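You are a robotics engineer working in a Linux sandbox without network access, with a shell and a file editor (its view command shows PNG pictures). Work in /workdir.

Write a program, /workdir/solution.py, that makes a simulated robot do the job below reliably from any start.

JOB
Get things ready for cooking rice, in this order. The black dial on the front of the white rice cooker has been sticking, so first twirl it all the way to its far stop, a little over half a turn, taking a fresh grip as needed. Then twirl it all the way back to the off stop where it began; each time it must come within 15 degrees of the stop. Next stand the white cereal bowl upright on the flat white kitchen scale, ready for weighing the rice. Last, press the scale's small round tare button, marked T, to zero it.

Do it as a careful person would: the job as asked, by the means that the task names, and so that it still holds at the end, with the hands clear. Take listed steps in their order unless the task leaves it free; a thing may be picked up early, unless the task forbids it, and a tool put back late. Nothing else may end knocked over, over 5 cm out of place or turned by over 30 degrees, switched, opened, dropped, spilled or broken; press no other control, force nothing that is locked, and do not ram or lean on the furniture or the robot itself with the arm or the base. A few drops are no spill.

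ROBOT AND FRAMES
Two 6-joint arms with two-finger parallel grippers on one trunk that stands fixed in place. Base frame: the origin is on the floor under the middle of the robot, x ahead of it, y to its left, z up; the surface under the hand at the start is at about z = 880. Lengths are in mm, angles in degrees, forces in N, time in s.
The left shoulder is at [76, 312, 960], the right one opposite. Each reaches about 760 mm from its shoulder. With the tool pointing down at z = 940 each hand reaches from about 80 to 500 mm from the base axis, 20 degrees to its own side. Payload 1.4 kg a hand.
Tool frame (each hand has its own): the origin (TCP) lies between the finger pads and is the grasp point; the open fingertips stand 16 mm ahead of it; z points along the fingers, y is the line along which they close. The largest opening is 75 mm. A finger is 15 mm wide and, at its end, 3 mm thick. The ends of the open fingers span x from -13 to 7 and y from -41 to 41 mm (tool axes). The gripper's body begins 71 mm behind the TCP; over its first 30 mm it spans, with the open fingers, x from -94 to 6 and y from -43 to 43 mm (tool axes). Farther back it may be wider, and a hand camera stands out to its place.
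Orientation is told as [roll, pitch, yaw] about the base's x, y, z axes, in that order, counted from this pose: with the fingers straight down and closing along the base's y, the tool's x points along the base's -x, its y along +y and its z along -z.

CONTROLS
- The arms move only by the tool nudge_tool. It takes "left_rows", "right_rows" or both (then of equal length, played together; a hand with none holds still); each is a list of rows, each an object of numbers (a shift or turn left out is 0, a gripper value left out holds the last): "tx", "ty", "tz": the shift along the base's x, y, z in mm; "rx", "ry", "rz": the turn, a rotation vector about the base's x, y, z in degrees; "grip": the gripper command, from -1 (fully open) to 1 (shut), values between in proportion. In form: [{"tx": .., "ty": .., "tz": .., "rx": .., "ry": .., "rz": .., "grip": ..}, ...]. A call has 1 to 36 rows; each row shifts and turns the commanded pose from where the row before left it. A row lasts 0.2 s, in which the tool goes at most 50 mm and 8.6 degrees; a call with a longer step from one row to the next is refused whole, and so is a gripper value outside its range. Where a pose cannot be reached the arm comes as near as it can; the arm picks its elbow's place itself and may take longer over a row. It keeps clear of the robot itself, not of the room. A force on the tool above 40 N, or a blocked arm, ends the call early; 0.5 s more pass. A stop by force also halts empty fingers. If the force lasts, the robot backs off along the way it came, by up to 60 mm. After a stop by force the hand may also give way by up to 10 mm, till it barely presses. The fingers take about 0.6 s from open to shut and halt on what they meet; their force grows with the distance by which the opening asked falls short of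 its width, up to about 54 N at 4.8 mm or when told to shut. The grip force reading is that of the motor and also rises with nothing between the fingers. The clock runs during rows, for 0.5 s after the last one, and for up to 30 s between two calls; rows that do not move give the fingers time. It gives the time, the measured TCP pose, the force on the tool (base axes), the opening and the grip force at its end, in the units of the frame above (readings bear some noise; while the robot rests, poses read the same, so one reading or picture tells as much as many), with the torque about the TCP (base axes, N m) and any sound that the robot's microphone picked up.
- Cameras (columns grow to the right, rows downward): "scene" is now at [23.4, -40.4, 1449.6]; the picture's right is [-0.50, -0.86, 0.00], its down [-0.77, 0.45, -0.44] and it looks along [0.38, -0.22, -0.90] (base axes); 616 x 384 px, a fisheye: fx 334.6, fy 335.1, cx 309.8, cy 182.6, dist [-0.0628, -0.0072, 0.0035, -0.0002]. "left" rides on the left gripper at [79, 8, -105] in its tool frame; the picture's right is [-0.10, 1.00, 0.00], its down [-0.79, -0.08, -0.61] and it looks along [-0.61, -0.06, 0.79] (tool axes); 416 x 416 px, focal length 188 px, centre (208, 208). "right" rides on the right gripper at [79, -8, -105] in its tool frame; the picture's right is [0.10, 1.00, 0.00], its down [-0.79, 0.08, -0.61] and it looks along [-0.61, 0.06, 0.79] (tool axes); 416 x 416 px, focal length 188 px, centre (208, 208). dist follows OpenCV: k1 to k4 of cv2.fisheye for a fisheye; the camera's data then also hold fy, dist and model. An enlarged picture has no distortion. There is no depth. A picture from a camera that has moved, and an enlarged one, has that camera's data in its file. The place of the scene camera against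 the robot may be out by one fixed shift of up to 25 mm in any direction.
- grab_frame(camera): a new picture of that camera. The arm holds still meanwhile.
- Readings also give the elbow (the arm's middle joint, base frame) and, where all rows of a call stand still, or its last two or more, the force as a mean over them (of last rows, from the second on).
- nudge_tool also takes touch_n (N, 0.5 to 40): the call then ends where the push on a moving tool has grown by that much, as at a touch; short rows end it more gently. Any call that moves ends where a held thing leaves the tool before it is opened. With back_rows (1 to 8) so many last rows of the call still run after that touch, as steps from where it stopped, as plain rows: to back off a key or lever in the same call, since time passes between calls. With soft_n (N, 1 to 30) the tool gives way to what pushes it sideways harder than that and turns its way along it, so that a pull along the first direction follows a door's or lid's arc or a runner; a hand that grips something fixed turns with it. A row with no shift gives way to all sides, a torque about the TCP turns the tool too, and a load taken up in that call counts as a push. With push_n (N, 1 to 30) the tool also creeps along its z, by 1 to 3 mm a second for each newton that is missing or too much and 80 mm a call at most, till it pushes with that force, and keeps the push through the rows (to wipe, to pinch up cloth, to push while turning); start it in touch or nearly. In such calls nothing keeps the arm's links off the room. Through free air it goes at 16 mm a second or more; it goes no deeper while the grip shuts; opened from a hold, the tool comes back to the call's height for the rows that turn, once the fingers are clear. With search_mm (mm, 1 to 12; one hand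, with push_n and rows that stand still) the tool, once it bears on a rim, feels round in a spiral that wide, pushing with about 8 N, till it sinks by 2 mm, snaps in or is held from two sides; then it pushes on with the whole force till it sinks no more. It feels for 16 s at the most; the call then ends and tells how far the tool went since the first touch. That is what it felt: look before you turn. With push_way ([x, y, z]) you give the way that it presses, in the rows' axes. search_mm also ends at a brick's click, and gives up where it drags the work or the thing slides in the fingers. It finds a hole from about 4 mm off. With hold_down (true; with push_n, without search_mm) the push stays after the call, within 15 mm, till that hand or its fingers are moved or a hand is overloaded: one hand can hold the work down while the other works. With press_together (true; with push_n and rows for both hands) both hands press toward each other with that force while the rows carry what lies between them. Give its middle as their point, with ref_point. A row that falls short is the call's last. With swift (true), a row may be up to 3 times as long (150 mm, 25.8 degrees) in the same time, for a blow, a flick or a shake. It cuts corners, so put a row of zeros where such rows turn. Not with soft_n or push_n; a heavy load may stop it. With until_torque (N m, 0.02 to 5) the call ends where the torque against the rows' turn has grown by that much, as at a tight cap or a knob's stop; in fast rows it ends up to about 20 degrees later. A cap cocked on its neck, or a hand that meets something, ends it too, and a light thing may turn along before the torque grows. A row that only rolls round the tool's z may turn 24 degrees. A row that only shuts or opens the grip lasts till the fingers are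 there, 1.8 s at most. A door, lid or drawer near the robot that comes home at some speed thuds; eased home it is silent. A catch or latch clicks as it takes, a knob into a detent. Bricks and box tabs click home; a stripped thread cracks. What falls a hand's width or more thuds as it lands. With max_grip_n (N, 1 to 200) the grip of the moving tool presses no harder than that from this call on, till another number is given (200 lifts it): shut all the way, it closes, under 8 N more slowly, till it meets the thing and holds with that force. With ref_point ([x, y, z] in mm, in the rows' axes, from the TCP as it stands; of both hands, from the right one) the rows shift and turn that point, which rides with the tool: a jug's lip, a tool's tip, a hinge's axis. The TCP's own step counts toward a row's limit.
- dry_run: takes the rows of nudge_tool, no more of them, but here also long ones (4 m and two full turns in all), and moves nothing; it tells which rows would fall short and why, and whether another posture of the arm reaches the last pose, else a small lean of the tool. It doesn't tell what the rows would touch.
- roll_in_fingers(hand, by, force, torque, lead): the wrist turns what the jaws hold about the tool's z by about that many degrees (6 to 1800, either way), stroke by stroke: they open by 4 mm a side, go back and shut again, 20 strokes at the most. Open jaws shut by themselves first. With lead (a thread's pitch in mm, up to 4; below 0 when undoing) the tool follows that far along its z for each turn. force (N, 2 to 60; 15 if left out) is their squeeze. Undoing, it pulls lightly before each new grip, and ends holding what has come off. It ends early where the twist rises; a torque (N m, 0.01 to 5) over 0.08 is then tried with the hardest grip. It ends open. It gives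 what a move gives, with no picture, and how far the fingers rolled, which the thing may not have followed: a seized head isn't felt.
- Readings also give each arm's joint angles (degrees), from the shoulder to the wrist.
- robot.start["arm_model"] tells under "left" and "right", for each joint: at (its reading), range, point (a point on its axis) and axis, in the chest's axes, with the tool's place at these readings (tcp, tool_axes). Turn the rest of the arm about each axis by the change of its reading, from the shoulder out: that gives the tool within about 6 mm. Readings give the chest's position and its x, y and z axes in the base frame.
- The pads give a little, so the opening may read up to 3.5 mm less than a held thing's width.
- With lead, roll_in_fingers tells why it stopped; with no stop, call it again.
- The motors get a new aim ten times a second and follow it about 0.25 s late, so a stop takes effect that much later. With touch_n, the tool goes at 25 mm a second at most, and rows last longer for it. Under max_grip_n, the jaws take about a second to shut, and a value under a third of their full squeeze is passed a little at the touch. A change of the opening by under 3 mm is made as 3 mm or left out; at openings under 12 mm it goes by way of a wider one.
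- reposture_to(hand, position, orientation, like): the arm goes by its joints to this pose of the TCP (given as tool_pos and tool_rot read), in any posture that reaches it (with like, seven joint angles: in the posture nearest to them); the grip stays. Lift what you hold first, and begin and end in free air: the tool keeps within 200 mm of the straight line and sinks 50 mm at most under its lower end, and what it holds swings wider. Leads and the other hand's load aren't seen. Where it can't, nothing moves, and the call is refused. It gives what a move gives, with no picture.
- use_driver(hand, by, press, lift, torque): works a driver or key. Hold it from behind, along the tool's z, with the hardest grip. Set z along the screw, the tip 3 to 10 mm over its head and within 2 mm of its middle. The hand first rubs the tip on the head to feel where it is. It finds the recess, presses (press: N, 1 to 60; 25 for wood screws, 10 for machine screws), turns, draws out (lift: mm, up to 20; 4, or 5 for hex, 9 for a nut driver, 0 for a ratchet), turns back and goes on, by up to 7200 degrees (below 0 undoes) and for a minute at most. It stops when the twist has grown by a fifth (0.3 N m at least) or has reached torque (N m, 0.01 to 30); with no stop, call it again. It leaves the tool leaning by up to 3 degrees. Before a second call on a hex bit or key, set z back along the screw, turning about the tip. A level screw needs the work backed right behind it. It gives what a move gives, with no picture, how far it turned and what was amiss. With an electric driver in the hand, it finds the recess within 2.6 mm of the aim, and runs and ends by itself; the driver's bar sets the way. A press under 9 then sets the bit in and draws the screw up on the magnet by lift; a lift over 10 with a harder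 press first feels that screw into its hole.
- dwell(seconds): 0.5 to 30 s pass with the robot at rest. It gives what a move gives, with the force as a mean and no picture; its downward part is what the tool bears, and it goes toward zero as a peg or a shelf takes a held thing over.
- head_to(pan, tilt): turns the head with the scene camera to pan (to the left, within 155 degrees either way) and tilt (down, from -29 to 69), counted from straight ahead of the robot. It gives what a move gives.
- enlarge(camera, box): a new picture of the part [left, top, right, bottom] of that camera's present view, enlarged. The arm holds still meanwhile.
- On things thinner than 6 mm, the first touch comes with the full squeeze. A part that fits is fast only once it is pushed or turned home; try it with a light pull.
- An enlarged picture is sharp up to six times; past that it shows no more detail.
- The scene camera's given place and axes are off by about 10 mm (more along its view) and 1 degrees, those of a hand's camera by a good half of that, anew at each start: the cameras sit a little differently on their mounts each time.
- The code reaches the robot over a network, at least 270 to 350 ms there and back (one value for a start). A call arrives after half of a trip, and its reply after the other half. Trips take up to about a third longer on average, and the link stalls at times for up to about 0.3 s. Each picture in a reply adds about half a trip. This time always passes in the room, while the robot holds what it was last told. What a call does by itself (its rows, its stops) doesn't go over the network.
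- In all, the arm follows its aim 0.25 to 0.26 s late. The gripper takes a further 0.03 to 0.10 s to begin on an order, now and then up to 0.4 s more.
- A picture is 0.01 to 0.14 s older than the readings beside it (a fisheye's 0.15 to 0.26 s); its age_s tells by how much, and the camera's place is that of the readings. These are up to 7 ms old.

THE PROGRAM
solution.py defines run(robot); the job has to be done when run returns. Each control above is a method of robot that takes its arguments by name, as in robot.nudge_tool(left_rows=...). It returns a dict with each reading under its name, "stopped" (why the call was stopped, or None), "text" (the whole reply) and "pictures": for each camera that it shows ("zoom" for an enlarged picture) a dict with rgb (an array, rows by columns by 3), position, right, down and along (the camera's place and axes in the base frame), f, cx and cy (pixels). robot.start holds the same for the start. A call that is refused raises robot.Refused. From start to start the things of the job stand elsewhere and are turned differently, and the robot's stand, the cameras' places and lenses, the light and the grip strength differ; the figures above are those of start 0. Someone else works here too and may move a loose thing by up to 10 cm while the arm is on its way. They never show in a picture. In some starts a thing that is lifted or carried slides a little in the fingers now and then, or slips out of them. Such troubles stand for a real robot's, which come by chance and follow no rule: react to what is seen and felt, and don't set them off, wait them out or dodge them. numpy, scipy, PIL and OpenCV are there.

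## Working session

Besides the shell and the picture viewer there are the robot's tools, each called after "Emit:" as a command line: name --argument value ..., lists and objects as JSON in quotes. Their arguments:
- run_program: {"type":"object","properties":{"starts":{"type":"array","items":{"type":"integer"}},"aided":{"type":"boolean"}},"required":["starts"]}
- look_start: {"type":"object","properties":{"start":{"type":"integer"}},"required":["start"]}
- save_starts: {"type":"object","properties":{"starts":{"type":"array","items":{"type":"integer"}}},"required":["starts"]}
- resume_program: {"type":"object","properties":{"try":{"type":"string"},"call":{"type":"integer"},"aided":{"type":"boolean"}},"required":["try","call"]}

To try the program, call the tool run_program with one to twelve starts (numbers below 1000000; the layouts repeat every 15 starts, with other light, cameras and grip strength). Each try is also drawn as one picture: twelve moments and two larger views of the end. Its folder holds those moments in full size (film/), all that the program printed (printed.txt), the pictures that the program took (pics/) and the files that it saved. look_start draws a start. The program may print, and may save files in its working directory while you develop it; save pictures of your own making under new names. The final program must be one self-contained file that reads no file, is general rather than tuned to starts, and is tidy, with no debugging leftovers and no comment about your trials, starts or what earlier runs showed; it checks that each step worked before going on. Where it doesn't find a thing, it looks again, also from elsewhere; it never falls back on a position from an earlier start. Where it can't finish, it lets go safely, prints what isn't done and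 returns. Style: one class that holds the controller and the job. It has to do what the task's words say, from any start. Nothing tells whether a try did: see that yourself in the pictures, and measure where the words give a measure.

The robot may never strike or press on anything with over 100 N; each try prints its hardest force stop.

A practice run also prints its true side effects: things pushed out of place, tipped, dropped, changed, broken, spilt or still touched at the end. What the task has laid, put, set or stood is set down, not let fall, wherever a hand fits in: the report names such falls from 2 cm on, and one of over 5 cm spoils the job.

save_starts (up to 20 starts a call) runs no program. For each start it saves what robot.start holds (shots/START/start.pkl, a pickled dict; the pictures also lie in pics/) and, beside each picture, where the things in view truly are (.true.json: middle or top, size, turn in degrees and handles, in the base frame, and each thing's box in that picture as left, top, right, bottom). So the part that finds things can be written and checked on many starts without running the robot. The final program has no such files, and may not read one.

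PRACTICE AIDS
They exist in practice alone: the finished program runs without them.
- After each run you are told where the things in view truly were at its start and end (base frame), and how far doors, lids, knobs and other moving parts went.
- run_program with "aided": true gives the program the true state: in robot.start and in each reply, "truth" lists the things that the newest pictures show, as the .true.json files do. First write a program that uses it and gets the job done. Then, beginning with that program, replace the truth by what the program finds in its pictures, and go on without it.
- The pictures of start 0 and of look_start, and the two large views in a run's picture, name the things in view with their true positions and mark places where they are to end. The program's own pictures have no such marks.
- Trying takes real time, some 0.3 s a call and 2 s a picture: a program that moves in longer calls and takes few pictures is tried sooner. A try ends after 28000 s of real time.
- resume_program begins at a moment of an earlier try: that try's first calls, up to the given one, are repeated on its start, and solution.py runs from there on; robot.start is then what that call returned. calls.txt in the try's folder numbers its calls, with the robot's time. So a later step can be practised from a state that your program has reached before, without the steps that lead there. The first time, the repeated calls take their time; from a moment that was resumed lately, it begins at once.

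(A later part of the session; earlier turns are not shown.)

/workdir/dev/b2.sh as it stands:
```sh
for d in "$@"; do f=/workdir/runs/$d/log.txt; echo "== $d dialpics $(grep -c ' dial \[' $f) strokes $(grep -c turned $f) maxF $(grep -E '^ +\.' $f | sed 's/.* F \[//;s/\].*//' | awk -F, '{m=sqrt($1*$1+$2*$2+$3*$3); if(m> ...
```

Emit:
run_program --starts '[7,23,21,24,15,17]'

```text
start 7: the program ran to its end; ended at 359 s after 196 calls; force stops 0; side effects: none; picture: runs/016_start7/film.png
truly, at the start (base frame, mm): rice cooker heat dial middle [793.0, -250.0, 932.0], turned to 210.0 degrees (shut 210.0, open 0.0); cereal bowl middle [560.0, -153.0, 914.0], turned 33.0 degrees; kitchen scale pan top [598.0, 90.0, 898.0], turned -90.0 degrees; kitchen scale tare button middle [494.0, 35.0, 899.0], slid to -0.0 (shut 0.0, open 2.0); potato middle [480.0, 530.0, 906.0], turned -90.0 degrees; kitchen scale middle [580.0, 90.0, 889.0], turned -90.0 degrees; pot cupboard left door middle [378.0, 356.0, 457.0], turned to 0.0 degrees (shut 0.0, open 105.0)
truly, at the end (base frame, mm): rice cooker heat dial middle [793.0, -250.0, 932.0], turned to 210.0 degrees (shut 210.0, open 0.0); cereal bowl middle [588.0, 87.0, 932.0], turned 146.0 degrees; kitchen scale pan top [598.0, 90.0, 898.0], turned -90.0 degrees; kitchen scale tare button middle [494.0, 35.0, 899.0], slid to -0.0 (shut 0.0, open 2.0); potato middle [480.0, 530.0, 906.0], turned -90.0 degrees; kitchen scale middle [580.0, 90.0, 889.0], turned -90.0 degrees; pot cupboard left door middle [378.0, 356.0, 457.0], turned to 0.0 degrees (shut 0.0, open 105.0)
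truly, parts that move: rice cooker heat dial turns from 210 (shut) to 0 (open) degrees: 210 at the start, -0 to 210 on the way, 210 at the end; kitchen scale tare button slides from 0 (shut) to 2 (open) mm: -0 at the start, -0 to 2 on the way, -0 at the end; pot cupboard left door turns from 0 (shut) to 105 (open) degrees: 0 at the start, 0 to 0 on the way, 0 at the end; dial turns from 0 (shut) to 355 (open) degrees: 0 at the start, 0 to 0 on the way, 0 at the end
The job is done.

start 23: the program ran to its end; ended at 310 s after 163 calls; force stops 0; side effects: none; picture: runs/016_start23/film.png
truly, at the start (base frame, mm): rice cooker heat dial middle [793.0, -300.0, 932.0], turned to 210.0 degrees (shut 210.0, open 0.0); cereal bowl middle [453.0, -285.0, 914.0], turned 104.0 degrees; kitchen scale pan top [598.0, 40.0, 898.0], turned -90.0 degrees; kitchen scale tare button middle [494.0, -15.0, 899.0], slid to -0.0 (shut 0.0, open 2.0); potato middle [480.0, 480.0, 906.0], turned -90.0 degrees; kitchen scale middle [580.0, 40.0, 889.0], turned -90.0 degrees; peeled garlic clove middle [480.0, 599.0, 885.0], turned -90.0 degrees; rice cooker lid middle [923.0, -300.0, 1095.0], turned -90.0 degrees; rice cooker middle [923.0, -300.0, 975.0], turned -90.0 degrees
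truly, at the end (base frame, mm): rice cooker heat dial middle [793.0, -300.0, 932.0], turned to 210.0 degrees (shut 210.0, open 0.0); cereal bowl middle [604.0, 36.0, 932.0], turned 130.0 degrees; kitchen scale pan top [598.0, 40.0, 898.0], turned -90.0 degrees; kitchen scale tare button middle [494.0, -15.0, 899.0], slid to -0.0 (shut 0.0, open 2.0); potato middle [480.0, 480.0, 906.0], turned -90.0 degrees; kitchen scale middle [580.0, 40.0, 889.0], turned -90.0 degrees; peeled garlic clove middle [480.0, 599.0, 885.0], turned -90.0 degrees
truly, parts that move: rice cooker heat dial turns from 210 (shut) to 0 (open) degrees: 210 at the start, -0 to 210 on the way, 210 at the end; kitchen scale tare button slides from 0 (shut) to 2 (open) mm: -0 at the start, -0 to 2 on the way, -0 at the end; dial turns from 0 (shut) to 355 (open) degrees: 0 at the start, 0 to 0 on the way, 0 at the end
The job is done.

start 21: the program ran to its end; ended at 302 s after 157 calls; force stops 0; side effects: none; picture: runs/016_start21/film.png
truly, at the start (base frame, mm): rice cooker heat dial middle [793.0, -250.0, 932.0], turned to 210.0 degrees (shut 210.0, open 0.0); cereal bowl middle [570.0, -168.0, 914.0], turned 137.0 degrees; kitchen scale pan top [598.0, 90.0, 898.0], turned -90.0 degrees; kitchen scale tare button middle [494.0, 35.0, 899.0], slid to -0.0 (shut 0.0, open 2.0); potato middle [480.0, 530.0, 906.0], turned -90.0 degrees; kitchen scale middle [580.0, 90.0, 889.0], turned -90.0 degrees; pot cupboard left door middle [378.0, 356.0, 457.0], turned to 0.0 degrees (shut 0.0, open 105.0)
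truly, at the end (base frame, mm): rice cooker heat dial middle [793.0, -250.0, 932.0], turned to 210.0 degrees (shut 210.0, open 0.0); cereal bowl middle [596.0, 87.0, 932.0], turned 162.0 degrees; kitchen scale pan top [598.0, 90.0, 898.0], turned -90.0 degrees; kitchen scale tare button middle [494.0, 35.0, 899.0], slid to -0.0 (shut 0.0, open 2.0); potato middle [480.0, 530.0, 906.0], turned -90.0 degrees; kitchen scale middle [580.0, 90.0, 889.0], turned -90.0 degrees; pot cupboard left door middle [378.0, 356.0, 457.0], turned to 0.0 degrees (shut 0.0, open 105.0)
truly, parts that move: rice cooker heat dial turns from 210 (shut) to 0 (open) degrees: 210 at the start, -0 to 210 on the way, 210 at the end; kitchen scale tare button slides from 0 (shut) to 2 (open) mm: -0 at the start, -0 to 2 on the way, -0 at the end; pot cupboard left door turns from 0 (shut) to 105 (open) degrees: 0 at the start, 0 to 0 on the way, 0 at the end; dial turns from 0 (shut) to 355 (open) degrees: 0 at the start, 0 to 0 on the way, 0 at the end
The job is done.

start 24: the program ran to its end; ended at 308 s after 165 calls; force stops 0; side effects: none; picture: runs/016_start24/film.png
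truly, at the start (base frame, mm): rice cooker heat dial middle [793.0, -250.0, 932.0], turned to 210.0 degrees (shut 210.0, open 0.0); cereal bowl middle [479.0, -177.0, 914.0], turned 110.0 degrees; kitchen scale pan top [598.0, 90.0, 898.0], turned -90.0 degrees; kitchen scale tare button middle [494.0, 35.0, 899.0], slid to -0.0 (shut 0.0, open 2.0); potato middle [480.0, 530.0, 906.0], turned -90.0 degrees; kitchen scale middle [580.0, 90.0, 889.0], turned -90.0 degrees; pot cupboard left door middle [378.0, 356.0, 457.0], turned to 0.0 degrees (shut 0.0, open 105.0)
truly, at the end (base frame, mm): rice cooker heat dial middle [793.0, -250.0, 932.0], turned to 210.0 degrees (shut 210.0, open 0.0); cereal bowl middle [599.0, 87.0, 932.0], turned 136.0 degrees; kitchen scale pan top [598.0, 90.0, 898.0], turned -90.0 degrees; kitchen scale tare button middle [494.0, 35.0, 899.0], slid to -0.0 (shut 0.0, open 2.0); potato middle [480.0, 530.0, 906.0], turned -90.0 degrees; kitchen scale middle [580.0, 90.0, 889.0], turned -90.0 degrees; pot cupboard left door middle [378.0, 356.0, 457.0], turned to 0.0 degrees (shut 0.0, open 105.0)
truly, parts that move: rice cooker heat dial turns from 210 (shut) to 0 (open) degrees: 210 at the start, -0 to 210 on the way, 210 at the end; kitchen scale tare button slides from 0 (shut) to 2 (open) mm: -0 at the start, -0 to 2 on the way, -0 at the end; pot cupboard left door turns from 0 (shut) to 105 (open) degrees: 0 at the start, 0 to 0 on the way, 0 at the end; dial turns from 0 (shut) to 355 (open) degrees: 0 at the start, 0 to 0 on the way, 0 at the end
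The job is done.

start 15: the program ran to its end; ended at 261 s after 143 calls; force stops 0; side effects: none; picture: runs/016_start15/film.png
truly, at the start (base frame, mm): rice cooker heat dial middle [743.0, -250.0, 932.0], turned to 210.0 degrees (shut 210.0, open 0.0); cereal bowl middle [394.0, -143.0, 914.0], turned 67.0 degrees; kitchen scale pan top [548.0, 90.0, 898.0], turned -90.0 degrees; kitchen scale tare button middle [444.0, 35.0, 899.0], slid to -0.0 (shut 0.0, open 2.0); potato middle [430.0, 530.0, 906.0], turned -90.0 degrees; peeled garlic clove middle [430.0, 649.0, 885.0], turned -90.0 degrees; tomato middle [429.0, 749.0, 906.0]; rice cooker lid middle [873.0, -250.0, 1095.0], turned -90.0 degrees; rice cooker middle [873.0, -250.0, 975.0], turned -90.0 degrees; kitchen scale middle [530.0, 90.0, 889.0], turned -90.0 degrees
truly, at the end (base frame, mm): rice cooker heat dial middle [743.0, -250.0, 932.0], turned to 210.0 degrees (shut 210.0, open 0.0); cereal bowl middle [545.0, 85.0, 932.0], turned 83.0 degrees; kitchen scale pan top [548.0, 90.0, 898.0], turned -90.0 degrees; kitchen scale tare button middle [444.0, 35.0, 899.0], slid to -0.0 (shut 0.0, open 2.0); potato middle [430.0, 530.0, 906.0], turned -90.0 degrees; peeled garlic clove middle [430.0, 649.0, 885.0], turned -90.0 degrees; tomato middle [429.0, 749.0, 906.0]
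truly, parts that move: rice cooker heat dial turns from 210 (shut) to 0 (open) degrees: 210 at the start, -0 to 210 on the way, 210 at the end; kitchen scale tare button slides from 0 (shut) to 2 (open) mm: -0 at the start, -0 to 2 on the way, -0 at the end; dial turns from 0 (shut) to 355 (open) degrees: 0 at the start, 0 to 0 on the way, 0 at the end
The job is done.

start 17: the program ran to its end; ended at 304 s after 157 calls; force stops 0; side effects: none; picture: runs/016_start17/film.png
truly, at the start (base frame, mm): rice cooker heat dial middle [743.0, -250.0, 932.0], turned to 210.0 degrees (shut 210.0, open 0.0); cereal bowl middle [510.0, -214.0, 914.0], turned 34.0 degrees; kitchen scale pan top [548.0, 90.0, 898.0], turned -90.0 degrees; kitchen scale tare button middle [444.0, 35.0, 899.0], slid to -0.0 (shut 0.0, open 2.0); potato middle [430.0, 530.0, 906.0], turned -90.0 degrees; tomato middle [429.0, 749.0, 906.0]; rice cooker lid middle [873.0, -250.0, 1095.0], turned -90.0 degrees; rice cooker middle [873.0, -250.0, 975.0], turned -90.0 degrees; kitchen scale middle [530.0, 90.0, 889.0], turned -90.0 degrees
truly, at the end (base frame, mm): rice cooker heat dial middle [743.0, -250.0, 932.0], turned to 210.0 degrees (shut 210.0, open 0.0); cereal bowl middle [546.0, 92.0, 932.0], turned 67.0 degrees; kitchen scale pan top [548.0, 90.0, 898.0], turned -90.0 degrees; kitchen scale tare button middle [444.0, 35.0, 899.0], slid to -0.0 (shut 0.0, open 2.0); potato middle [430.0, 530.0, 906.0], turned -90.0 degrees; tomato middle [429.0, 749.0, 906.0]
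truly, parts that move: rice cooker heat dial turns from 210 (shut) to 0 (open) degrees: 210 at the start, -0 to 210 on the way, 210 at the end; kitchen scale tare button slides from 0 (shut) to 2 (open) mm: -0 at the start, -0 to 2 on the way, -0 at the end; dial turns from 0 (shut) to 355 (open) degrees: 0 at the start, 0 to 0 on the way, 0 at the end
The job is done.
```

```bash
cd /workdir; sh dev/b2.sh 016_start7 016_start23 016_start21 016_start24 016_start15 016_start17
```

```text
== 016_start7 dialpics 38 strokes 16 maxF 15
#5 plan  14.00 ((45, 35), (45, 35)) | #7 bowl [ 564.38 -146.15 953.09] [-2.85 0.57] 0.98 | #9 rim [ 562.38 -143.25 951.18] [2.5 2. 1.] 0.93 | #149 off pan [-114.76 -182.22 -18. ] | #149 plan  14.00 ((45, 42), (45, 42)) | #151 bowl [488.22 -85.52 954.59] [-2.28 1.71] 0.88 | #153 rim [484.66 -82.35 955.21] [0. 0.5 1.5] 0.85 | STOP 158 stopped in row 8 (right hand): the held thing left the tool; the commanded pose is now the measured one | #162 off pan [ -53.8 -155.98 -18. ] | #162 plan  14.00 ((45, 42), (45, 42)) | #164 bowl [549.94 -58.08 954.58] [-2.28 1.71] 0.83 | #166 rim [546.84 -54.88 956.16] [0.5 0.5 2.5] 0.85 | #178 off pan [-11.9 1.7 0. ] | #179 off pan [-11.9 1.7 0. ] | #194 off pan [-11.9 1.7 0. ] | #196 digits 28.50 | 
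.11:9.60 .155:9.30 .168:4.60 
== 016_start23 dialpics 28 strokes 16 maxF 13
#5 plan  14.00 ((45, 25), (45, 25)) | #7 bowl [ 453.17 -285.82 950.23] [-0.57 -1.71] 0.98 | #9 rim [ 448.7 -289.21 950.89] [-3.5 -0.5 0.5] 0.97 | #129 off pan [-126.85 -183.03 -18. ] | #129 plan  14.00 ((45, 50), (45, 50)) | #131 bowl [ 473.8 -142.37 951.62] [1.14 0.57] 0.89 | #133 rim [ 472.2 -147.41 950.15] [-3.5 -6. -2.] 0.78 | #145 off pan [ 5.43 -4.19 0. ] | #146 off pan [ 5.44 -4.19 0. ] | #161 off pan [ 5.43 -4.19 0. ] | #163 digits 28.50 | 
.11:9.50 .14:3.80 .15:3.40 .135:9.50 .138:8.70 .139:8.40 .140:3.80 
== 016_start21 dialpics 25 strokes 16 maxF 10
#5 plan  14.00 ((45, 35), (45, 35)) | #7 bowl [ 564.14 -172.06 938.81] [ 2.85 -1.14] 0.99 | #9 rim [ 568.3 -176.12 940.3] [-1. -2. -1.] 0.95 | #123 off pan [-111.7 -182.63 -18. ] | #123 plan  14.00 ((45, 42), (45, 42)) | #125 bowl [479.18 -99.99 939.24] [3.99 0.57] 0.89 | #127 rim [ 485.32 -102.97 942.24] [-1. -4. -1.] 0.82 | #139 off pan [-3.43 0.15 0. ] | #140 off pan [-3.37 0.18 0. ] | #155 off pan [-3.43 0.15 0. ] | #157 digits 28.50 | 
.11:9.90 .129:9.50 .135:9.30 
== 016_start24 dialpics 29 strokes 16 maxF 10
#5 plan  14.00 ((45, 35), (45, 35)) | #7 bowl [ 480.91 -173.5 952.77] [-1.71 -0.57] 0.99 | #9 rim [ 479.18 -173.9 951.92] [1. 0.5 1.] 0.93 | #131 off pan [-119.74 -183.75 -18. ] | #131 plan  14.00 ((45, 42), (45, 42)) | #133 bowl [475.98 -86.47 954.59] [-0.57 0. ] 0.90 | #135 rim [475.06 -86.97 955.04] [ 0. -0.5 1.] 0.85 | #147 off pan [-0.88 0.83 0. ] | #148 off pan [-0.88 0.83 0. ] | #163 off pan [-0.88 0.83 0. ] | #165 digits 29.00 | 
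.11:11.20 .17:11.10 .137:9.30 .143:9.20 
== 016_start15 dialpics 26 strokes 16 maxF 11
#109 off pan [-159.83 -230.39 -18. ] | #109 plan  14.00 ((45, 35), (45, 35)) | #111 bowl [ 396.33 -149.1 937.58] [1.14 3.99] 0.94 | #113 rim [ 402.37 -140.96 940.84] [4. 1. 0.] 0.86 | #125 off pan [-3.63 -3.28 0. ] | #126 off pan [-2.94 -3.28 0. ] | #141 off pan [-4.22 -2.04 0. ] | #143 digits 28.50 | 
.115:10.50 
== 016_start17 dialpics 25 strokes 16 maxF 9
#5 plan  14.00 ((45, 35), (45, 35)) | #7 bowl [ 501.51 -212.15 935.44] [1.71 0.57] 0.89 | #9 rim [ 505.71 -218.09 937.25] [ 1. -7. 0.5] 0.96 | #123 off pan [-116.86 -179.92 -18. ] | #123 plan  14.00 ((45, 42), (45, 42)) | #125 bowl [421.01 -94.66 938.2 ] [2.85 2.85] 0.72 | #127 rim [428.71 -95.45 938.25] [ 2.5 -6. -2.] 0.76 | #139 off pan [-0.28 3.8 0. ] | #140 off pan [-0.28 3.8 0. ] | #155 off pan [-0.28 3.8 0. ] | #157 digits 29.00 | 
.11:9.90 .129:9.70 
```

```bash
cd /workdir && ls dev/src && wc -l dev/src/*.py && cat dev/src/a_head.py dev/src/b_vis.py
```

```text
a_head.py
b_vis.py
c_arm.py
d_job.py
z_dbg.py
   72 dev/src/a_head.py
  238 dev/src/b_vis.py
  207 dev/src/c_arm.py
  399 dev/src/d_job.py
   50 dev/src/z_dbg.py
  966 total
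"""Turn the rice cooker's dial to its far stop and back, stand the bowl on the scale, press tare.

The head camera finds the things roughly; the right hand's camera guides the last centimetres.
Lengths are in mm, angles in degrees, forces in N.
"""
import cv2
import numpy as np
from scipy.ndimage import map_coordinates, maximum_filter
from scipy.optimize import least_squares
from scipy.spatial.transform import Rotation

X, Y, UP = np.eye(3)
FINGERS_DOWN = np.diag([-1., 1., -1.])
COUNTER = 880.

# The shapes of the things.
DIAL_HEIGHT, PLATE_RADIUS, BAR_HEIGHT, DIAL_TRAVEL = 52., 35., 28., 210.
# The bowl is the lower part of a ball; its place is the middle of its rim.
BOWL_RADIUS, BALL_LEVEL, RIM_LEVEL, BOWL_WEIGHT = 75., 74., 67., 3.3
SCALE_HALF, SCALE_HEIGHT, BUTTON_HEIGHT, BUTTON_RADIUS = np.array([110., 85.]), 18., 21., 9.
# Places on the scale, counted from the top of its button: x to the back, y to the left.
SCALE_MIDDLE, PAN, DISPLAY = np.array([[86., 55., -3.], [104., 55., -3.], [0., 55., -3.]])

# The arm's six working joints, how far friction makes each trail its aim, and their stiffness (N mm a degree).
JOINTS = [0, 1, 3, 4, 5, 6]
TRAIL = np.array([.2, .75, .55, .4, .25, .35])
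STIFFNESS = np.array([1400., 1400., 1400., 175., 175., 175.])
# Points of the tool: between the fingertips, the tips' leading corner, and balls (x, y, z, radius) round the hand.
PINCH, TIP = np.array([[-2., 0., 11.], [5., 0., 16.]])
HAND = np.array([(x, side * y, z, r) for side in (1, -1) for x, y, z, r in
                 ((0, 25, 12, 6), (-20, 28, -25, 22), (-4, 38, -75, 15), (-44, 38, -75, 15), (-84, 38, -75, 15))]
                + [(88, -8, -118, 17), (45, -4, -115, 15)] + [(-44, 0, z, 36) for z in range(-120, -281, -40)], float)
# At the dial the hand's camera keeps clear of the counter between these rolls.
ROLL_MIDDLE, STROKE = 70., 30.
KNOB_GAP, RIM_GAP, FINGER_LEAN = 44., 50., 19.
# The bowl is carried this far above the surface it is bound for, and lands this far beyond where the hand aims it.
CLEARANCE, OVERRUN = 24., 14.


def unit(v):
    return v / (np.linalg.norm(v, axis=-1, keepdims=True) + 1e-12)


def turn(vector):
    """Rotation matrix of a rotation vector."""
    return cv2.Rodrigues(np.radians(np.asarray(vector, float)))[0]


def turn_between(a, b):
    """Rotation vector that takes orientation a to b."""
    return Rotation.from_matrix(b @ a.T).as_rotvec(degrees=True)


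def circle(radius, angles, height=0.):
    a = np.radians(angles)
    return np.stack(np.broadcast_arrays(radius * np.cos(a), radius * np.sin(a), height), -1)


def grid(spans, steps):
    ticks = [np.arange(-round(a / b), round(a / b) + 1) * b for a, b in zip(spans, steps)]
    return np.stack(np.meshgrid(*ticks, indexing='ij'), -1).reshape(-1, len(ticks))


def seek(score, best, axes, stages):
    """Coarse-to-fine grid search along the given axes; returns the best place and its score."""
    for spans, steps in stages:
        places = best + grid(spans, steps) @ axes
        scores = np.concatenate([score(part) for part in np.array_split(places, len(places) // 4000 + 1)])
        best = places[scores.argmax()]
    return best, scores.max()


def project(pic, points):
    d = points - pic['position']
    x, y, z = d @ pic['right'], d @ pic['down'], d @ pic['along']
    if pic.get('model') == 'fisheye':
        r = np.hypot(x, y) + 1e-9
        a = np.arctan2(r, z)
        k = a * np.polyval(np.r_[pic['dist'][::-1], 1.], a * a) / r
    else:
        k = 1 / np.maximum(z, 1.)
    return np.stack([pic['cx'] + pic['f'] * k * x, pic['cy'] + pic.get('fy', pic['f']) * k * y], -1)


def shade(pic, points):
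    """Log brightness of the picture where it shows these points; NaN outside it."""
    if 'shade' not in pic:
        pic['shade'] = np.log(cv2.GaussianBlur(pic['rgb'].mean(2), (0, 0), .8) + 10)
    uv = project(pic, points) - .5
    return map_coordinates(pic['shade'], [uv[..., 1], uv[..., 0]], order=1, cval=np.nan)


def contrast(pic, light, dark, soft=.4):
    """For each pair of points, from -1 to 1, how clearly the first is the brighter one."""
    return np.nan_to_num(np.tanh((shade(pic, light) - shade(pic, dark)) / soft))


def sight_axes(pic, point):
    """Two axes across the line of sight to a point, and one along it."""
    along = unit(point - pic['position'])
    across = unit(np.cross(pic['down'], along))
    return np.stack([across, np.cross(along, across), along])


def disc_score(pic, centres, frame, radius, margin):
    """How well a dark disc on a light ground fits at each centre."""
    angles = np.arange(0, 360, 10)
    inner, outer = (centres[:, None] + circle(radius + m, angles) @ frame.T for m in (-margin, margin))
    return contrast(pic, outer, inner, 1.).mean(1)


def ring_axes(poses):
    """A pose is a place, with or without the two level parts of the axis of what lies there."""
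    leans = poses[:, None, 3:] if poses.shape[1] == 5 else np.zeros((len(poses), 1, 2))
    return np.concatenate([leans, np.sqrt(np.maximum(1 - (leans ** 2).sum(-1, keepdims=True), 0))], -1)


def ring_shades(pic, poses, radius, skirt, margin):
    """Shades just inside and just outside a ring's edge, all round; the skirt is a wall below its near half."""
    axis, ring = ring_axes(poses), circle(radius, np.arange(0, 360, 5))
    ring = ring - (ring * axis).sum(-1, keepdims=True) / (1 + axis[..., 2:]) * (UP + axis)
    edge = poses[:, None, :3] + ring
    normal = unit(np.cross(edge - pic['position'], np.cross(axis, ring)))
    edge = edge - skirt * (normal[..., 2:] < 0) * UP
    return shade(pic, edge - margin * normal), shade(pic, edge + margin * normal)


def wall_shades(pic, poses, margin):
    """Shades just inside and just outside the outline of the bowl's wall, for poses of its rim."""
    axis = ring_axes(poses)
    centre = poses[:, None, :3] + (BALL_LEVEL - RIM_LEVEL) * axis
    sight = pic['position'] - centre
    sine = np.minimum(BOWL_RADIUS / np.linalg.norm(sight, axis=-1, keepdims=True), 1.)
    side, arc = unit(np.cross(axis, sight)), circle(1., np.arange(0, 181, 4))
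    normal = sine * unit(sight) + np.sqrt(1 - sine ** 2) * (arc[:, :1] * side + arc[:, 1:2] * np.cross(side, unit(sight)))
    level = BALL_LEVEL + BOWL_RADIUS * (normal * axis).sum(-1)
    return [np.where((8 < level) & (level < RIM_LEVEL), shade(pic, centre + (BOWL_RADIUS + m) * normal), np.nan)
            for m in (-margin, margin)]


def bowl_score(pic, poses, margin, darker=0.):
    """How well the bowl's rim and wall fit. Parts may be out of view; those darker than their ground count so much."""
    inside, outside = map(np.hstack, zip(ring_shades(pic, poses, BOWL_RADIUS - .5, 0., margin),
                                         wall_shades(pic, poses, margin)))
    steps = np.tanh((inside - outside) / (.08 + .03 * margin))
    fit = np.nansum(np.maximum(steps, -darker * steps), 1) / np.maximum(np.isfinite(steps).sum(1), 80)
    return fit - .5 * (poses[:, 3:] ** 2).sum(1)


def button_score(pic, poses, margin):
    """How well the dark button fits, on plain brightness, so that blur does not change its size."""
    inside, outside = ring_shades(pic, poses, BUTTON_RADIUS - .1, 2.6, margin)
    fit = np.nan_to_num(np.exp(outside) - np.exp(inside)).mean(1) / np.exp(np.median(pic['shade'][::8, ::8]))
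    return fit - 2 * (poses[:, 3:] ** 2).sum(1)


def settle(score, pose, axes, steps):
    """Climb to the nearest peak of a score, trying all neighbours at the given steps, then at finer ones."""
    for fineness in (1, 2, 4):
        moves = grid(np.ones(len(steps)), np.ones(len(steps))) * steps / fineness @ axes
        for _ in range(12):
            scores = score(pose + moves)
            if scores.max() <= scores[len(moves) // 2]:
                break
            pose = pose + moves[scores.argmax()]
    return pose, scores.max()


def fit_ring(score, pic, place, margins, steps):
    """Refine a ring's place and find its lean; steps are across the view, along it, and in lean."""
    pose, axes = np.r_[place, 0, 0], np.eye(5)
    axes[:3, :3] = sight_axes(pic, place)
    for margin in margins:
        pose, quality = settle(lambda p: score(pic, p, margin), pose, axes, np.repeat(steps, (2, 1, 2)))
    return pose, quality


def scale_points(poses, points):
    """Points of the scale in the base frame, for each pose (place of the button, yaw)."""
    frames = Rotation.from_rotvec(poses[:, 3:] * UP, degrees=True).as_matrix()
    return poses[:, None, :3] + points @ frames.transpose(0, 2, 1)


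def scale_score(pic, poses, margin):
    """How well the light scale with its dark button and display fits at each pose."""
    t = np.linspace(-.75, .75, 10)[:, None]
    a, b = SCALE_HALF
    edge = SCALE_MIDDLE + np.vstack([a * X + t * b * Y, -a * X + t * b * Y - 8 * UP,
                                     b * Y + t * a * X, -b * Y + t * a * X])
    out = np.repeat([X, -X, Y, -Y], len(t), axis=0)
    round_button = np.arange(0, 360, 30)
    bar = DISPLAY + t * 30 * Y
    light = np.vstack([edge - margin * out, circle(BUTTON_RADIUS + margin, round_button), bar + 18 * X])
    dark = np.vstack([edge + margin * out, circle(BUTTON_RADIUS - min(margin, 3), round_button), bar + 5 * X])
    return contrast(pic, scale_points(poses, light), scale_points(poses, dark)).mean(1)


def dial_frame(inward):
    """Axes of the dial's plate: up, a quarter turn clockwise from there, and into the cooker."""
    quarter = unit(np.cross(inward, UP))
    return np.stack([np.cross(quarter, inward), quarter, inward], 1)


def best_places(score, middle, spans, step, count):
    """The best few separate peaks of a score over a level rectangle."""
    places = middle + grid((*spans, 0), (step, step, 1))
    scores = score(places).reshape(2 * round(spans[0] / step) + 1, -1)
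    peaks = np.where(scores == maximum_filter(scores, 9), scores, -1).ravel()
    return places[peaks.argsort()[-count:]]


def spot_bowl(pic, level):
    found = []
    middle = np.array([520., -30., level + RIM_LEVEL + 6])
    for place in best_places(lambda c: bowl_score(pic, c, 7.), middle, (260, 420), 6., 6):
        place, _ = seek(lambda c: bowl_score(pic, c, 3.), place, sight_axes(pic, place), [((8, 8, 54), (2, 2, 6))])
        found.append(fit_ring(bowl_score, pic, place, (4., 2.6), (2, 6, .05)))
    pose, quality = max(found, key=lambda pair: pair[1])
    return pose[:3], quality


def fit_bowl(pic, guess):
    """Pose of the bowl in a close picture. Several heights are tried, as the scale behind it may pass for its rim."""
    def score(pic, poses, margin):
        return bowl_score(pic, poses, margin, darker=.6)

    places = [seek(lambda c: score(pic, c, 4.), guess + height * UP, np.eye(3), [((52, 52, 0), (4, 4, 1))])[0]
              for height in range(-18, 19, 6)]
    return max((fit_ring(score, pic, place, margins, (2, 3, .04)) for place in places
                for margins in ((3., 1.2), (8., 3., 1.2))), key=lambda pair: pair[1])


def spot_dial(pic, level):
    frame = dial_frame(X)
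    return seek(lambda c: disc_score(pic, c, frame, PLATE_RADIUS, 7.), np.array([760., -150., level + DIAL_HEIGHT]),
                np.eye(3), [((220, 350, 0), (5, 4, 1))])


def spot_scale(pic, level):
    """Try the darkest small spots on the counter as the scale's button, at every yaw."""
    places = best_places(lambda c: disc_score(pic, c, np.eye(3), BUTTON_RADIUS + 1, 5.),
                         np.array([500., 0., level + BUTTON_HEIGHT]), (225, 375), 2.5, 20)
    poses = np.array([np.r_[place, yaw] for place in places for yaw in range(-180, 180, 2)])
    pose = poses[scale_score(pic, poses, 7.).argmax()]
    axes = np.eye(4)
    axes[:3, :3] = sight_axes(pic, pose[:3])
    return seek(lambda c: scale_score(pic, c, 3.), pose, axes, [((4, 4, 66, 4), (2, 2, 6, 1))])


def fit_plate(pic, centre, frame):
    """Fit the centre and lean of the dial's plate to its edge; also gives the share of the edge that fits."""
    angles, x = np.arange(-150, 151, 3.)[:, None], np.zeros(5)

    def placed(x):
        return centre + x[:3], turn(frame[:, :2] @ x[3:]) @ frame

    def misfit(x):
        c, axes = placed(x)
        depth = (c - pic['position']) @ axes[:, 2] / (rays @ axes[:, 2])
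        radii = np.linalg.norm(pic['position'] + rays * depth[:, None] - c, axis=1)
        return np.r_[radii - PLATE_RADIUS, .1 * x[3:]]

    for width in (5., 2.5, 2.):
        c, axes = placed(x)
        spokes = c + circle(PLATE_RADIUS + np.linspace(-width, width, 41), angles) @ axes.T
        light = np.exp(shade(pic, spokes))
        clear = light[:, -1] > 1.7 * light[:, 0]
        steepest = np.nan_to_num(np.gradient(light, axis=1)).argmax(1)
        rays = (spokes[np.arange(len(angles)), steepest] - pic['position'])[clear]
        fit = least_squares(misfit, x, loss='cauchy', f_scale=.3)
        x = fit.x
    return (*placed(x), (np.abs(fit.fun[:-2]) < .6).sum() / len(angles))


def read_pointer(pic, centre, frame):
    """Clockwise angle from upright of the white line on the dial's bar, and how clearly it shows."""
    def score(poses, inner, outer):
        along, across = (circle(1., poses[:, :1] + a) @ frame.T for a in (0, 90))
        line = (centre - BAR_HEIGHT * frame[:, 2] + across * poses[:, 1:2, None]
                + along * (poses[:, 2:, None] + np.linspace(6.5, 13, 14)[:, None]))
        sides = [contrast(pic, line + s * inner * across, line + s * outer * across, 2.) for s in (-1, 1)]
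        return np.minimum(*sides).mean(1) - .01 * (poses[:, 1:] ** 2).sum(1)

    pose, clarity = seek(lambda p: score(p, .3, 2.5), np.array([105., 0., 0.]), np.eye(3), [((180, 1, 1), (2, 1, 1))])
    pose, _ = seek(lambda p: score(p, 1., 1.6), pose, np.eye(3), [((12, 2, 1), (.5, .1, .5))])
    return pose[0], clarity


def finger_outline(gap):
    """Points on the fingers' edges as the hand's camera sees them, and the edges' directions (tool axes)."""
    points, directions = [], []
    half = gap / 2 + .4
    for side in (1, -1):
        for a, b, count in (((6, 7.5, -12), (6, 2, 15), 14), ((6, 1.6, 16), (6, .2, 16), 4),
                            ((5, 0, 16), (-6, 0, 16), 6), ((-6, 0, 16), (-30, 0, -11), 14)):
            a, b = ((np.array(end) + half * Y) * [1, side, 1] for end in (a, b))
            points += list(np.linspace(a, b, count))
            directions += [unit(b - a)] * count
    return np.array(points), np.array(directions)


def digits_width(pic, scale):
    """How wide the dark text on the scale's display is."""
    across, down = np.meshgrid(np.arange(-28., 28.1, .5), np.arange(-8., 8.1, 1.))
    points = DISPLAY + across.reshape(-1, 1) * Y + down.reshape(-1, 1) * X
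    light = shade(pic, scale_points(scale[None], points)).reshape(across.shape)
    ink = np.flatnonzero((light < np.percentile(light, 80) - .6).sum(0) >= 2)
    return np.ptp(across[0, ink]) if len(ink) else 0.
```

```bash
cd /workdir && cat dev/src/c_arm.py dev/src/z_dbg.py; cat dev/mk.sh dev/b2.sh dev/ed.py
```

```text
class RiceJob:
    """Drives the right arm and the head through the job."""

    def __init__(self, robot):
        self.robot = robot
        self.reading = robot.start
        model, chest = robot.start['arm_model']['right'], np.array(robot.start['chest position'])
        self.axes = unit(np.array(model['axis'])[JOINTS])
        self.pivots = np.array(model['point'])[JOINTS] + chest
        self.rest = np.array(model['at'])[JOINTS]
        self.limits = np.array(model['range'], float)[JOINTS].T
        self.limits[0, 2] = 25.
        self.rest_place = np.array(model['tcp']) + chest
        self.rest_axes = Rotation.from_matrix(np.array(model['tool_axes']).T).as_matrix()
        self.skew = np.eye(3)
        self.aim = self.joints()
        self.load, self.load_point = 0., TIP
        self.camera_shift = np.zeros(3)
        self.view = None
        self.dial = self.frame = self.pointer = self.off = None
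        self.at_dial = False
        self.pinched = 0.

    # ---- arm ----

    def pose(self):
        rotation = Rotation.from_euler('xyz', self.reading['right_tool_rot'], degrees=True)
        return np.array(self.reading['right_tool_pos']), rotation.as_matrix() @ FINGERS_DOWN @ self.skew

    def gap(self):
        return self.reading['right_finger_gap']

    def forward(self, q):
        """Tool place, tool axes and Jacobian at these joint angles."""
        rotation, shift, axes, pivots = np.eye(3), np.zeros(3), [], []
        for axis, pivot, angle in zip(self.axes, self.pivots, q - self.rest):
            axes.append(rotation @ axis)
            pivots.append(rotation @ pivot + shift)
            step = turn(axis * angle)
            shift = rotation @ (pivot - step @ pivot) + shift
            rotation = rotation @ step
        place = rotation @ self.rest_place + shift
        jacobian = np.vstack([np.cross(axes, place - pivots).T, np.transpose(axes)])
        return place, rotation @ self.rest_axes @ self.skew, jacobian

    def inverse(self, place, axes, q=(0., 30., 80., 30., 90., 0.)):
        """Joint angles for a tool pose, or None where it is out of reach."""
        q, weights = np.array(q), np.repeat([1., 200.], 3)
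        for _ in range(80):
            p, a, jacobian = self.forward(q)
            error = weights * np.r_[place - p, np.radians(turn_between(a, axes))]
            if np.linalg.norm(error) < .05:
                return q
            jacobian *= weights[:, None]
            step = np.degrees(np.linalg.solve(jacobian.T @ jacobian + 25 * np.eye(6), jacobian.T @ error))
            q = np.clip(q + step * min(1, 25 / np.abs(step).max()), *self.limits)
        return None

    def joints(self):
        coarse = np.array(self.reading['right_joint angles'])[JOINTS]
        fine = self.inverse(*self.pose(), coarse)
        return coarse if fine is None else fine

    def lever(self, q, point):
        """How a point of the tool moves for each radian of each joint."""
        _, axes, jacobian = self.forward(q)
        return jacobian[:3] + np.cross(jacobian[3:].T, axes @ point).T

    def braced(self, q):
        """The aim at which the soft joints rest at q under the present load."""
        return q + self.load * self.lever(q, self.load_point)[2] / STIFFNESS

    def play(self, aims, gap=None, rest=1, **options):
        """Send the joints through these aims; False if the call was stopped."""
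        rows = []
        place, axes, _ = self.forward(self.aim)
        for aim in aims:
            p, a, _ = self.forward(aim)
            step = np.r_[p - place, turn_between(axes, a)]
            count = int(max(np.linalg.norm(step[:3]) / 49, np.linalg.norm(step[3:]) / 8.4)) + 1
            rows += [dict(zip(('tx', 'ty', 'tz', 'rx', 'ry', 'rz'), map(float, step / count))) for _ in range(count)]
            place, axes, self.aim = p, a, aim
        rows += [{} for _ in range(rest)]
        if gap is not None:
            rows[0]['grip'] = 1 - gap / 37.5
        for i in range(0, len(rows), 36):
            self.reading = self.robot.nudge_tool(right_rows=rows[i:i + 36], **options)
            if self.reading['stopped']:
                self.aim, self.load = self.joints(), 0.
                return False
        return True

    def glide(self, *poses, step=25., twist=5., gap=None, free=True):
        """Move smoothly through tool poses, leading each joint by what it trails; False if stopped.

        What a move through free air misses its end by is allowed for in the next one.
        """
        poses = [self.pose(), *poses]
        legs = [(b[0] - a[0], turn_between(a[1], b[1])) for a, b in zip(poses, poses[1:])]
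        ends = np.cumsum([0] + [max(np.linalg.norm(d) / step, np.linalg.norm(w) / twist, .01) for d, w in legs])
        speeds = np.r_[.5, np.ones(int(ends[-1])), .5, .2]
        start = q = self.joints()
        aims, lead = [], np.zeros(6)
        for s in np.cumsum(speeds) / speeds.sum() * ends[-1]:
            k = min(np.searchsorted(ends, s), len(legs)) - 1
            part = (s - ends[k]) / (ends[k + 1] - ends[k])
            ahead = self.inverse(poses[k][0] + part * legs[k][0], turn(part * legs[k][1]) @ poses[k][1], q)
            if ahead is None:
                raise RuntimeError('a pose is out of reach')
            lead = np.clip(lead + 8 * (ahead - q), -1, 1)
            aims.append(self.braced(ahead) + TRAIL * lead)
            q = ahead
        if not self.play(aims, gap):
            return False
        if free:
            miss = np.clip(q - self.joints(), -4, 4)
            sure = (np.abs(q - start) > 2 * TRAIL) & (np.abs(lead) == 1)
            self.aim = self.aim - miss + np.where(sure, .5 * np.clip(miss, -.8, .8), np.clip(miss, -1.5, 1.5))
        return True

    def travel(self, *poses, **options):
        """A glide on which nothing should be met."""
        if not self.glide(*poses, **options):
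            raise RuntimeError(f"the arm was stopped ({self.reading['stopped']})")

    def trim(self, point, target):
        """Bring a point of the tool sideways onto a target with the wrist alone, which moves finest."""
        place, axes = self.pose()
        q, aim, wrist = self.joints(), self.aim.copy(), slice(3, 5)
        step = np.degrees(np.linalg.lstsq(self.lever(q, point)[:, wrist], target - place - axes @ point, rcond=None)[0])
        aim[wrist] = q[wrist] + step + TRAIL[wrist] * np.clip(step / .15, -1, 1)
        return self.play([(self.aim + aim) / 2, aim])

    def bear(self, load, rows=5):
        """Change the upward force that the arm exerts at its load point, smoothly."""
        q = self.joints()
        before, self.load = self.braced(q), load
        return self.play(np.linspace(self.aim, self.aim + self.braced(q) - before, rows + 1)[1:])

    def fingers(self, gap, force=200):
        """Open or shut the fingers with the arm at ease where it is."""
        self.load = 0.
        return self.play([self.joints()], gap, rest=5 if gap == 0 else 2, max_grip_n=force)

    def comfort(self, pose):
        """Room that a pose leaves to the elbow's and wrist's limits, and the hand to the robot's right flank."""
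        q = self.inverse(*pose)
        if q is None:
            return -np.inf
        flank = (pose[0][1] + HAND[:, :3] @ pose[1][1] - HAND[:, 3]).min() - (self.pivots[0, 1] - 115)
        return min(q[2] - 42, 150 - q[2], 88 - q[3], flank / 2)

    def stand_back(self, place=(290., -315., 1050.)):
        """Rise clear of the things, then draw the hand out of the head camera's view."""
        self.skew = np.eye(3)
        here, axes = self.pose()
        raised = (np.r_[here[:2], max(here[2], 1030.)], axes)
        path = [raised] if self.inverse(*raised) is not None else []
        self.travel(*path, (np.array(place), turn([0, -15, 0]) @ FINGERS_DOWN), step=35., twist=6.)

    # ---- cameras ----

    def picture(self, camera, box=None):
        if box is None:
            pic = self.robot.grab_frame(camera=camera)['pictures'][camera]
        else:
            pic = self.robot.enlarge(camera=camera, box=[int(v) for v in box])['pictures']['zoom']
        pic = {key: np.array(value, float) if isinstance(value, (list, tuple)) else value for key, value in pic.items()}
        if camera == 'right':
            place, axes = self.pose()
            righted = axes @ self.skew @ axes.T
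            pic['position'] = place + righted @ (pic['position'] - place) - axes @ self.camera_shift
            pic.update({key: righted @ pic[key] for key in ('right', 'down', 'along')})
        return pic

    def close_up(self, camera, pic, point, half):
        """An enlarged picture round where a point shows in the camera's whole picture."""
        middle = np.clip(project(pic, point), half, np.array(pic['rgb'].shape[1::-1]) - half)
        return self.picture(camera, np.r_[middle - half, middle + half])

    def level_by(self, ring):
        """Correct the tool's read axes by how a level ring seems to lean; returns the ring's corrected pose."""
        place, axes = self.pose()
        righting = turn(np.degrees(np.cross(np.r_[ring[3:], 1.], UP)))
        self.skew = self.skew @ axes.T @ righting @ axes
        return np.r_[place + righting @ (ring[:3] - place), 0, 0]

    def calibrate_hand_camera(self):
        """Find how far the camera sits from its given place, by where it sees the fingertips."""
        pic = self.picture('right', (138, 150, 278, 290))
        place, axes = self.pose()
        points, directions = finger_outline(self.gap())
        points = place + points @ axes.T
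        normals = unit(np.cross(directions @ axes.T, points - pic['position']))

        def score(shifts, margin):
            edge = points + shifts[:, None]
            return np.abs(contrast(pic, edge + margin * normals, edge - margin * normals)).mean(1)

        view = sight_axes(pic, place)
        shift, _ = seek(lambda s: score(s, .9), np.zeros(3), view, [((14, 14, 20), (.8, .8, 2.5))])
        shift, quality = seek(lambda s: score(s, .4), shift, view, [((1, 1, 3), (.125, .125, .25))])
        self.note('tips', axes.T @ shift, quality)
        if quality > .4:
            self.camera_shift += axes.T @ shift
        return quality > .4



import pickle as _pk
np.set_printoptions(precision=2, suppress=True, linewidth=200)
class _Spy:
    def __init__(s, r): s._r = r; s.start = r.start; s.Refused = r.Refused; s.n = 0; s.truth = {}; s.log = []
    def __getattr__(s, k):
        f = getattr(s._r, k)
        def g(**kw):
            o = f(**kw); s.n += 1
            for t in o.get('truth') or []: s.truth[t['name']] = t
            s.log.append((s.n, k, kw, {a: b for a, b in o.items() if a not in ('pictures', 'text')}))
            if o.get('stopped'): _out('STOP', s.n, o['stopped'])
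            if o.get('heard'): _out('HEAR', s.n, o['heard'])
            return o
        return g
_lines = []
def _out(*a): _lines.append(' '.join(('%.2f' % x) if isinstance(x, float) else str(x) for x in a))
def _note(self, *a):
    r = self.reading; t = self.robot.truth.get('rice cooker heat dial', {}).get('now')
    _out('#%d' % self.robot.n, *a, *(['true', 210 - t] if t is not None and a[0] == 'dial' else []))
RiceJob.note = _note
_play = RiceJob.play
def _p(self, aims, *a, **k):
    ok = _play(self, aims, *a, **k); r = self.reading
    self.robot.log.append((self.robot.n, 'aim', self.aim.copy(), self.joints()))
    _out('   .%d t%.0f' % (self.robot.n, r['time_s']), 'p', r['right_tool_pos'], 'lag', self.aim - self.braced(self.joints()), 'F', r['right_ft_force'], 'M', r['right_moment'], 'gap', r['right_finger_gap'], r['right_grasp_force'])
    return ok
RiceJob.play = _p
_glide = RiceJob.glide
def _g(self, *poses, **k):
    ok = _glide(self, *poses, **k)
    _out('      glide err', self.pose()[0] - poses[-1][0], turn_between(poses[-1][1], self.pose()[1]), 'q', self.joints().round())
    return ok
RiceJob.glide = _g
_pic = RiceJob.picture
def _pc(self, *a, **k):
    p = _pic(self, *a, **k)
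    self.robot.log.append((self.robot.n, 'pic', {k: v for k, v in p.items() if k != 'rgb'}, self.pose(), self.gap()))
    return p
RiceJob.picture = _pc
_run = run
def run(robot):
    s = _Spy(robot)
    try:
        _run(s)
    except Exception:
        import traceback; _out(traceback.format_exc()); print(traceback.format_exc()[-600:])
    finally:
        open('log.txt', 'w').write('\n'.join(_lines) + '\n'); _pk.dump(s.log, open('log.pkl', 'wb')); _lines.clear()
cd /workdir; cat dev/src/[a-y]_*.py dev/src/z_dbg.py > solution.py; python3 -m py_compile solution.py
for d in "$@"; do f=/workdir/runs/$d/log.txt; echo "== $d dialpics $(grep -c ' dial \[' $f) strokes $(grep -c turned $f) maxF $(grep -E '^ +\.' $f | sed 's/.* F \[//;s/\].*//' | awk -F, '{m=sqrt($1*$1+$2*$2+$3*$3); if(m>M)M=m} END{printf "%.0f",M}')"; grep -E 'STOP|TROUB|Error| bowl \[| rim \[|off pan|digits| plan |HEAR.*(thud|crack)' $f | sed 's/  */ /g;s/ 0\. 0\. *\]/]/g' | awk '/ plan /{sub(/\[.*\]/,"")} {printf "%s | ", $0}' | cut -c1-1100;  grep -E '^ +\.' $f | awk '$NF>30 && $(NF-1)<20 && $(NF-1)>0.5 && $(NF-1)!=l {printf "%s:%s ", $1, $(NF-1); l=$(NF-1)}'; echo; done
def sub(f,*pairs):
    f='/workdir/dev/src/'+f; s=open(f).read()
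    for a,b in pairs:
        assert s.count(a)==1,(f,a,s.count(a)); s=s.replace(a,b)
    open(f,'w').write(s)
def cut(f,a,b,new):
    f='/workdir/dev/src/'+f; s=open(f).read(); i=s.index(a); j=s.index(b,i); open(f,'w').write(s[:i]+new+s[j:])
```

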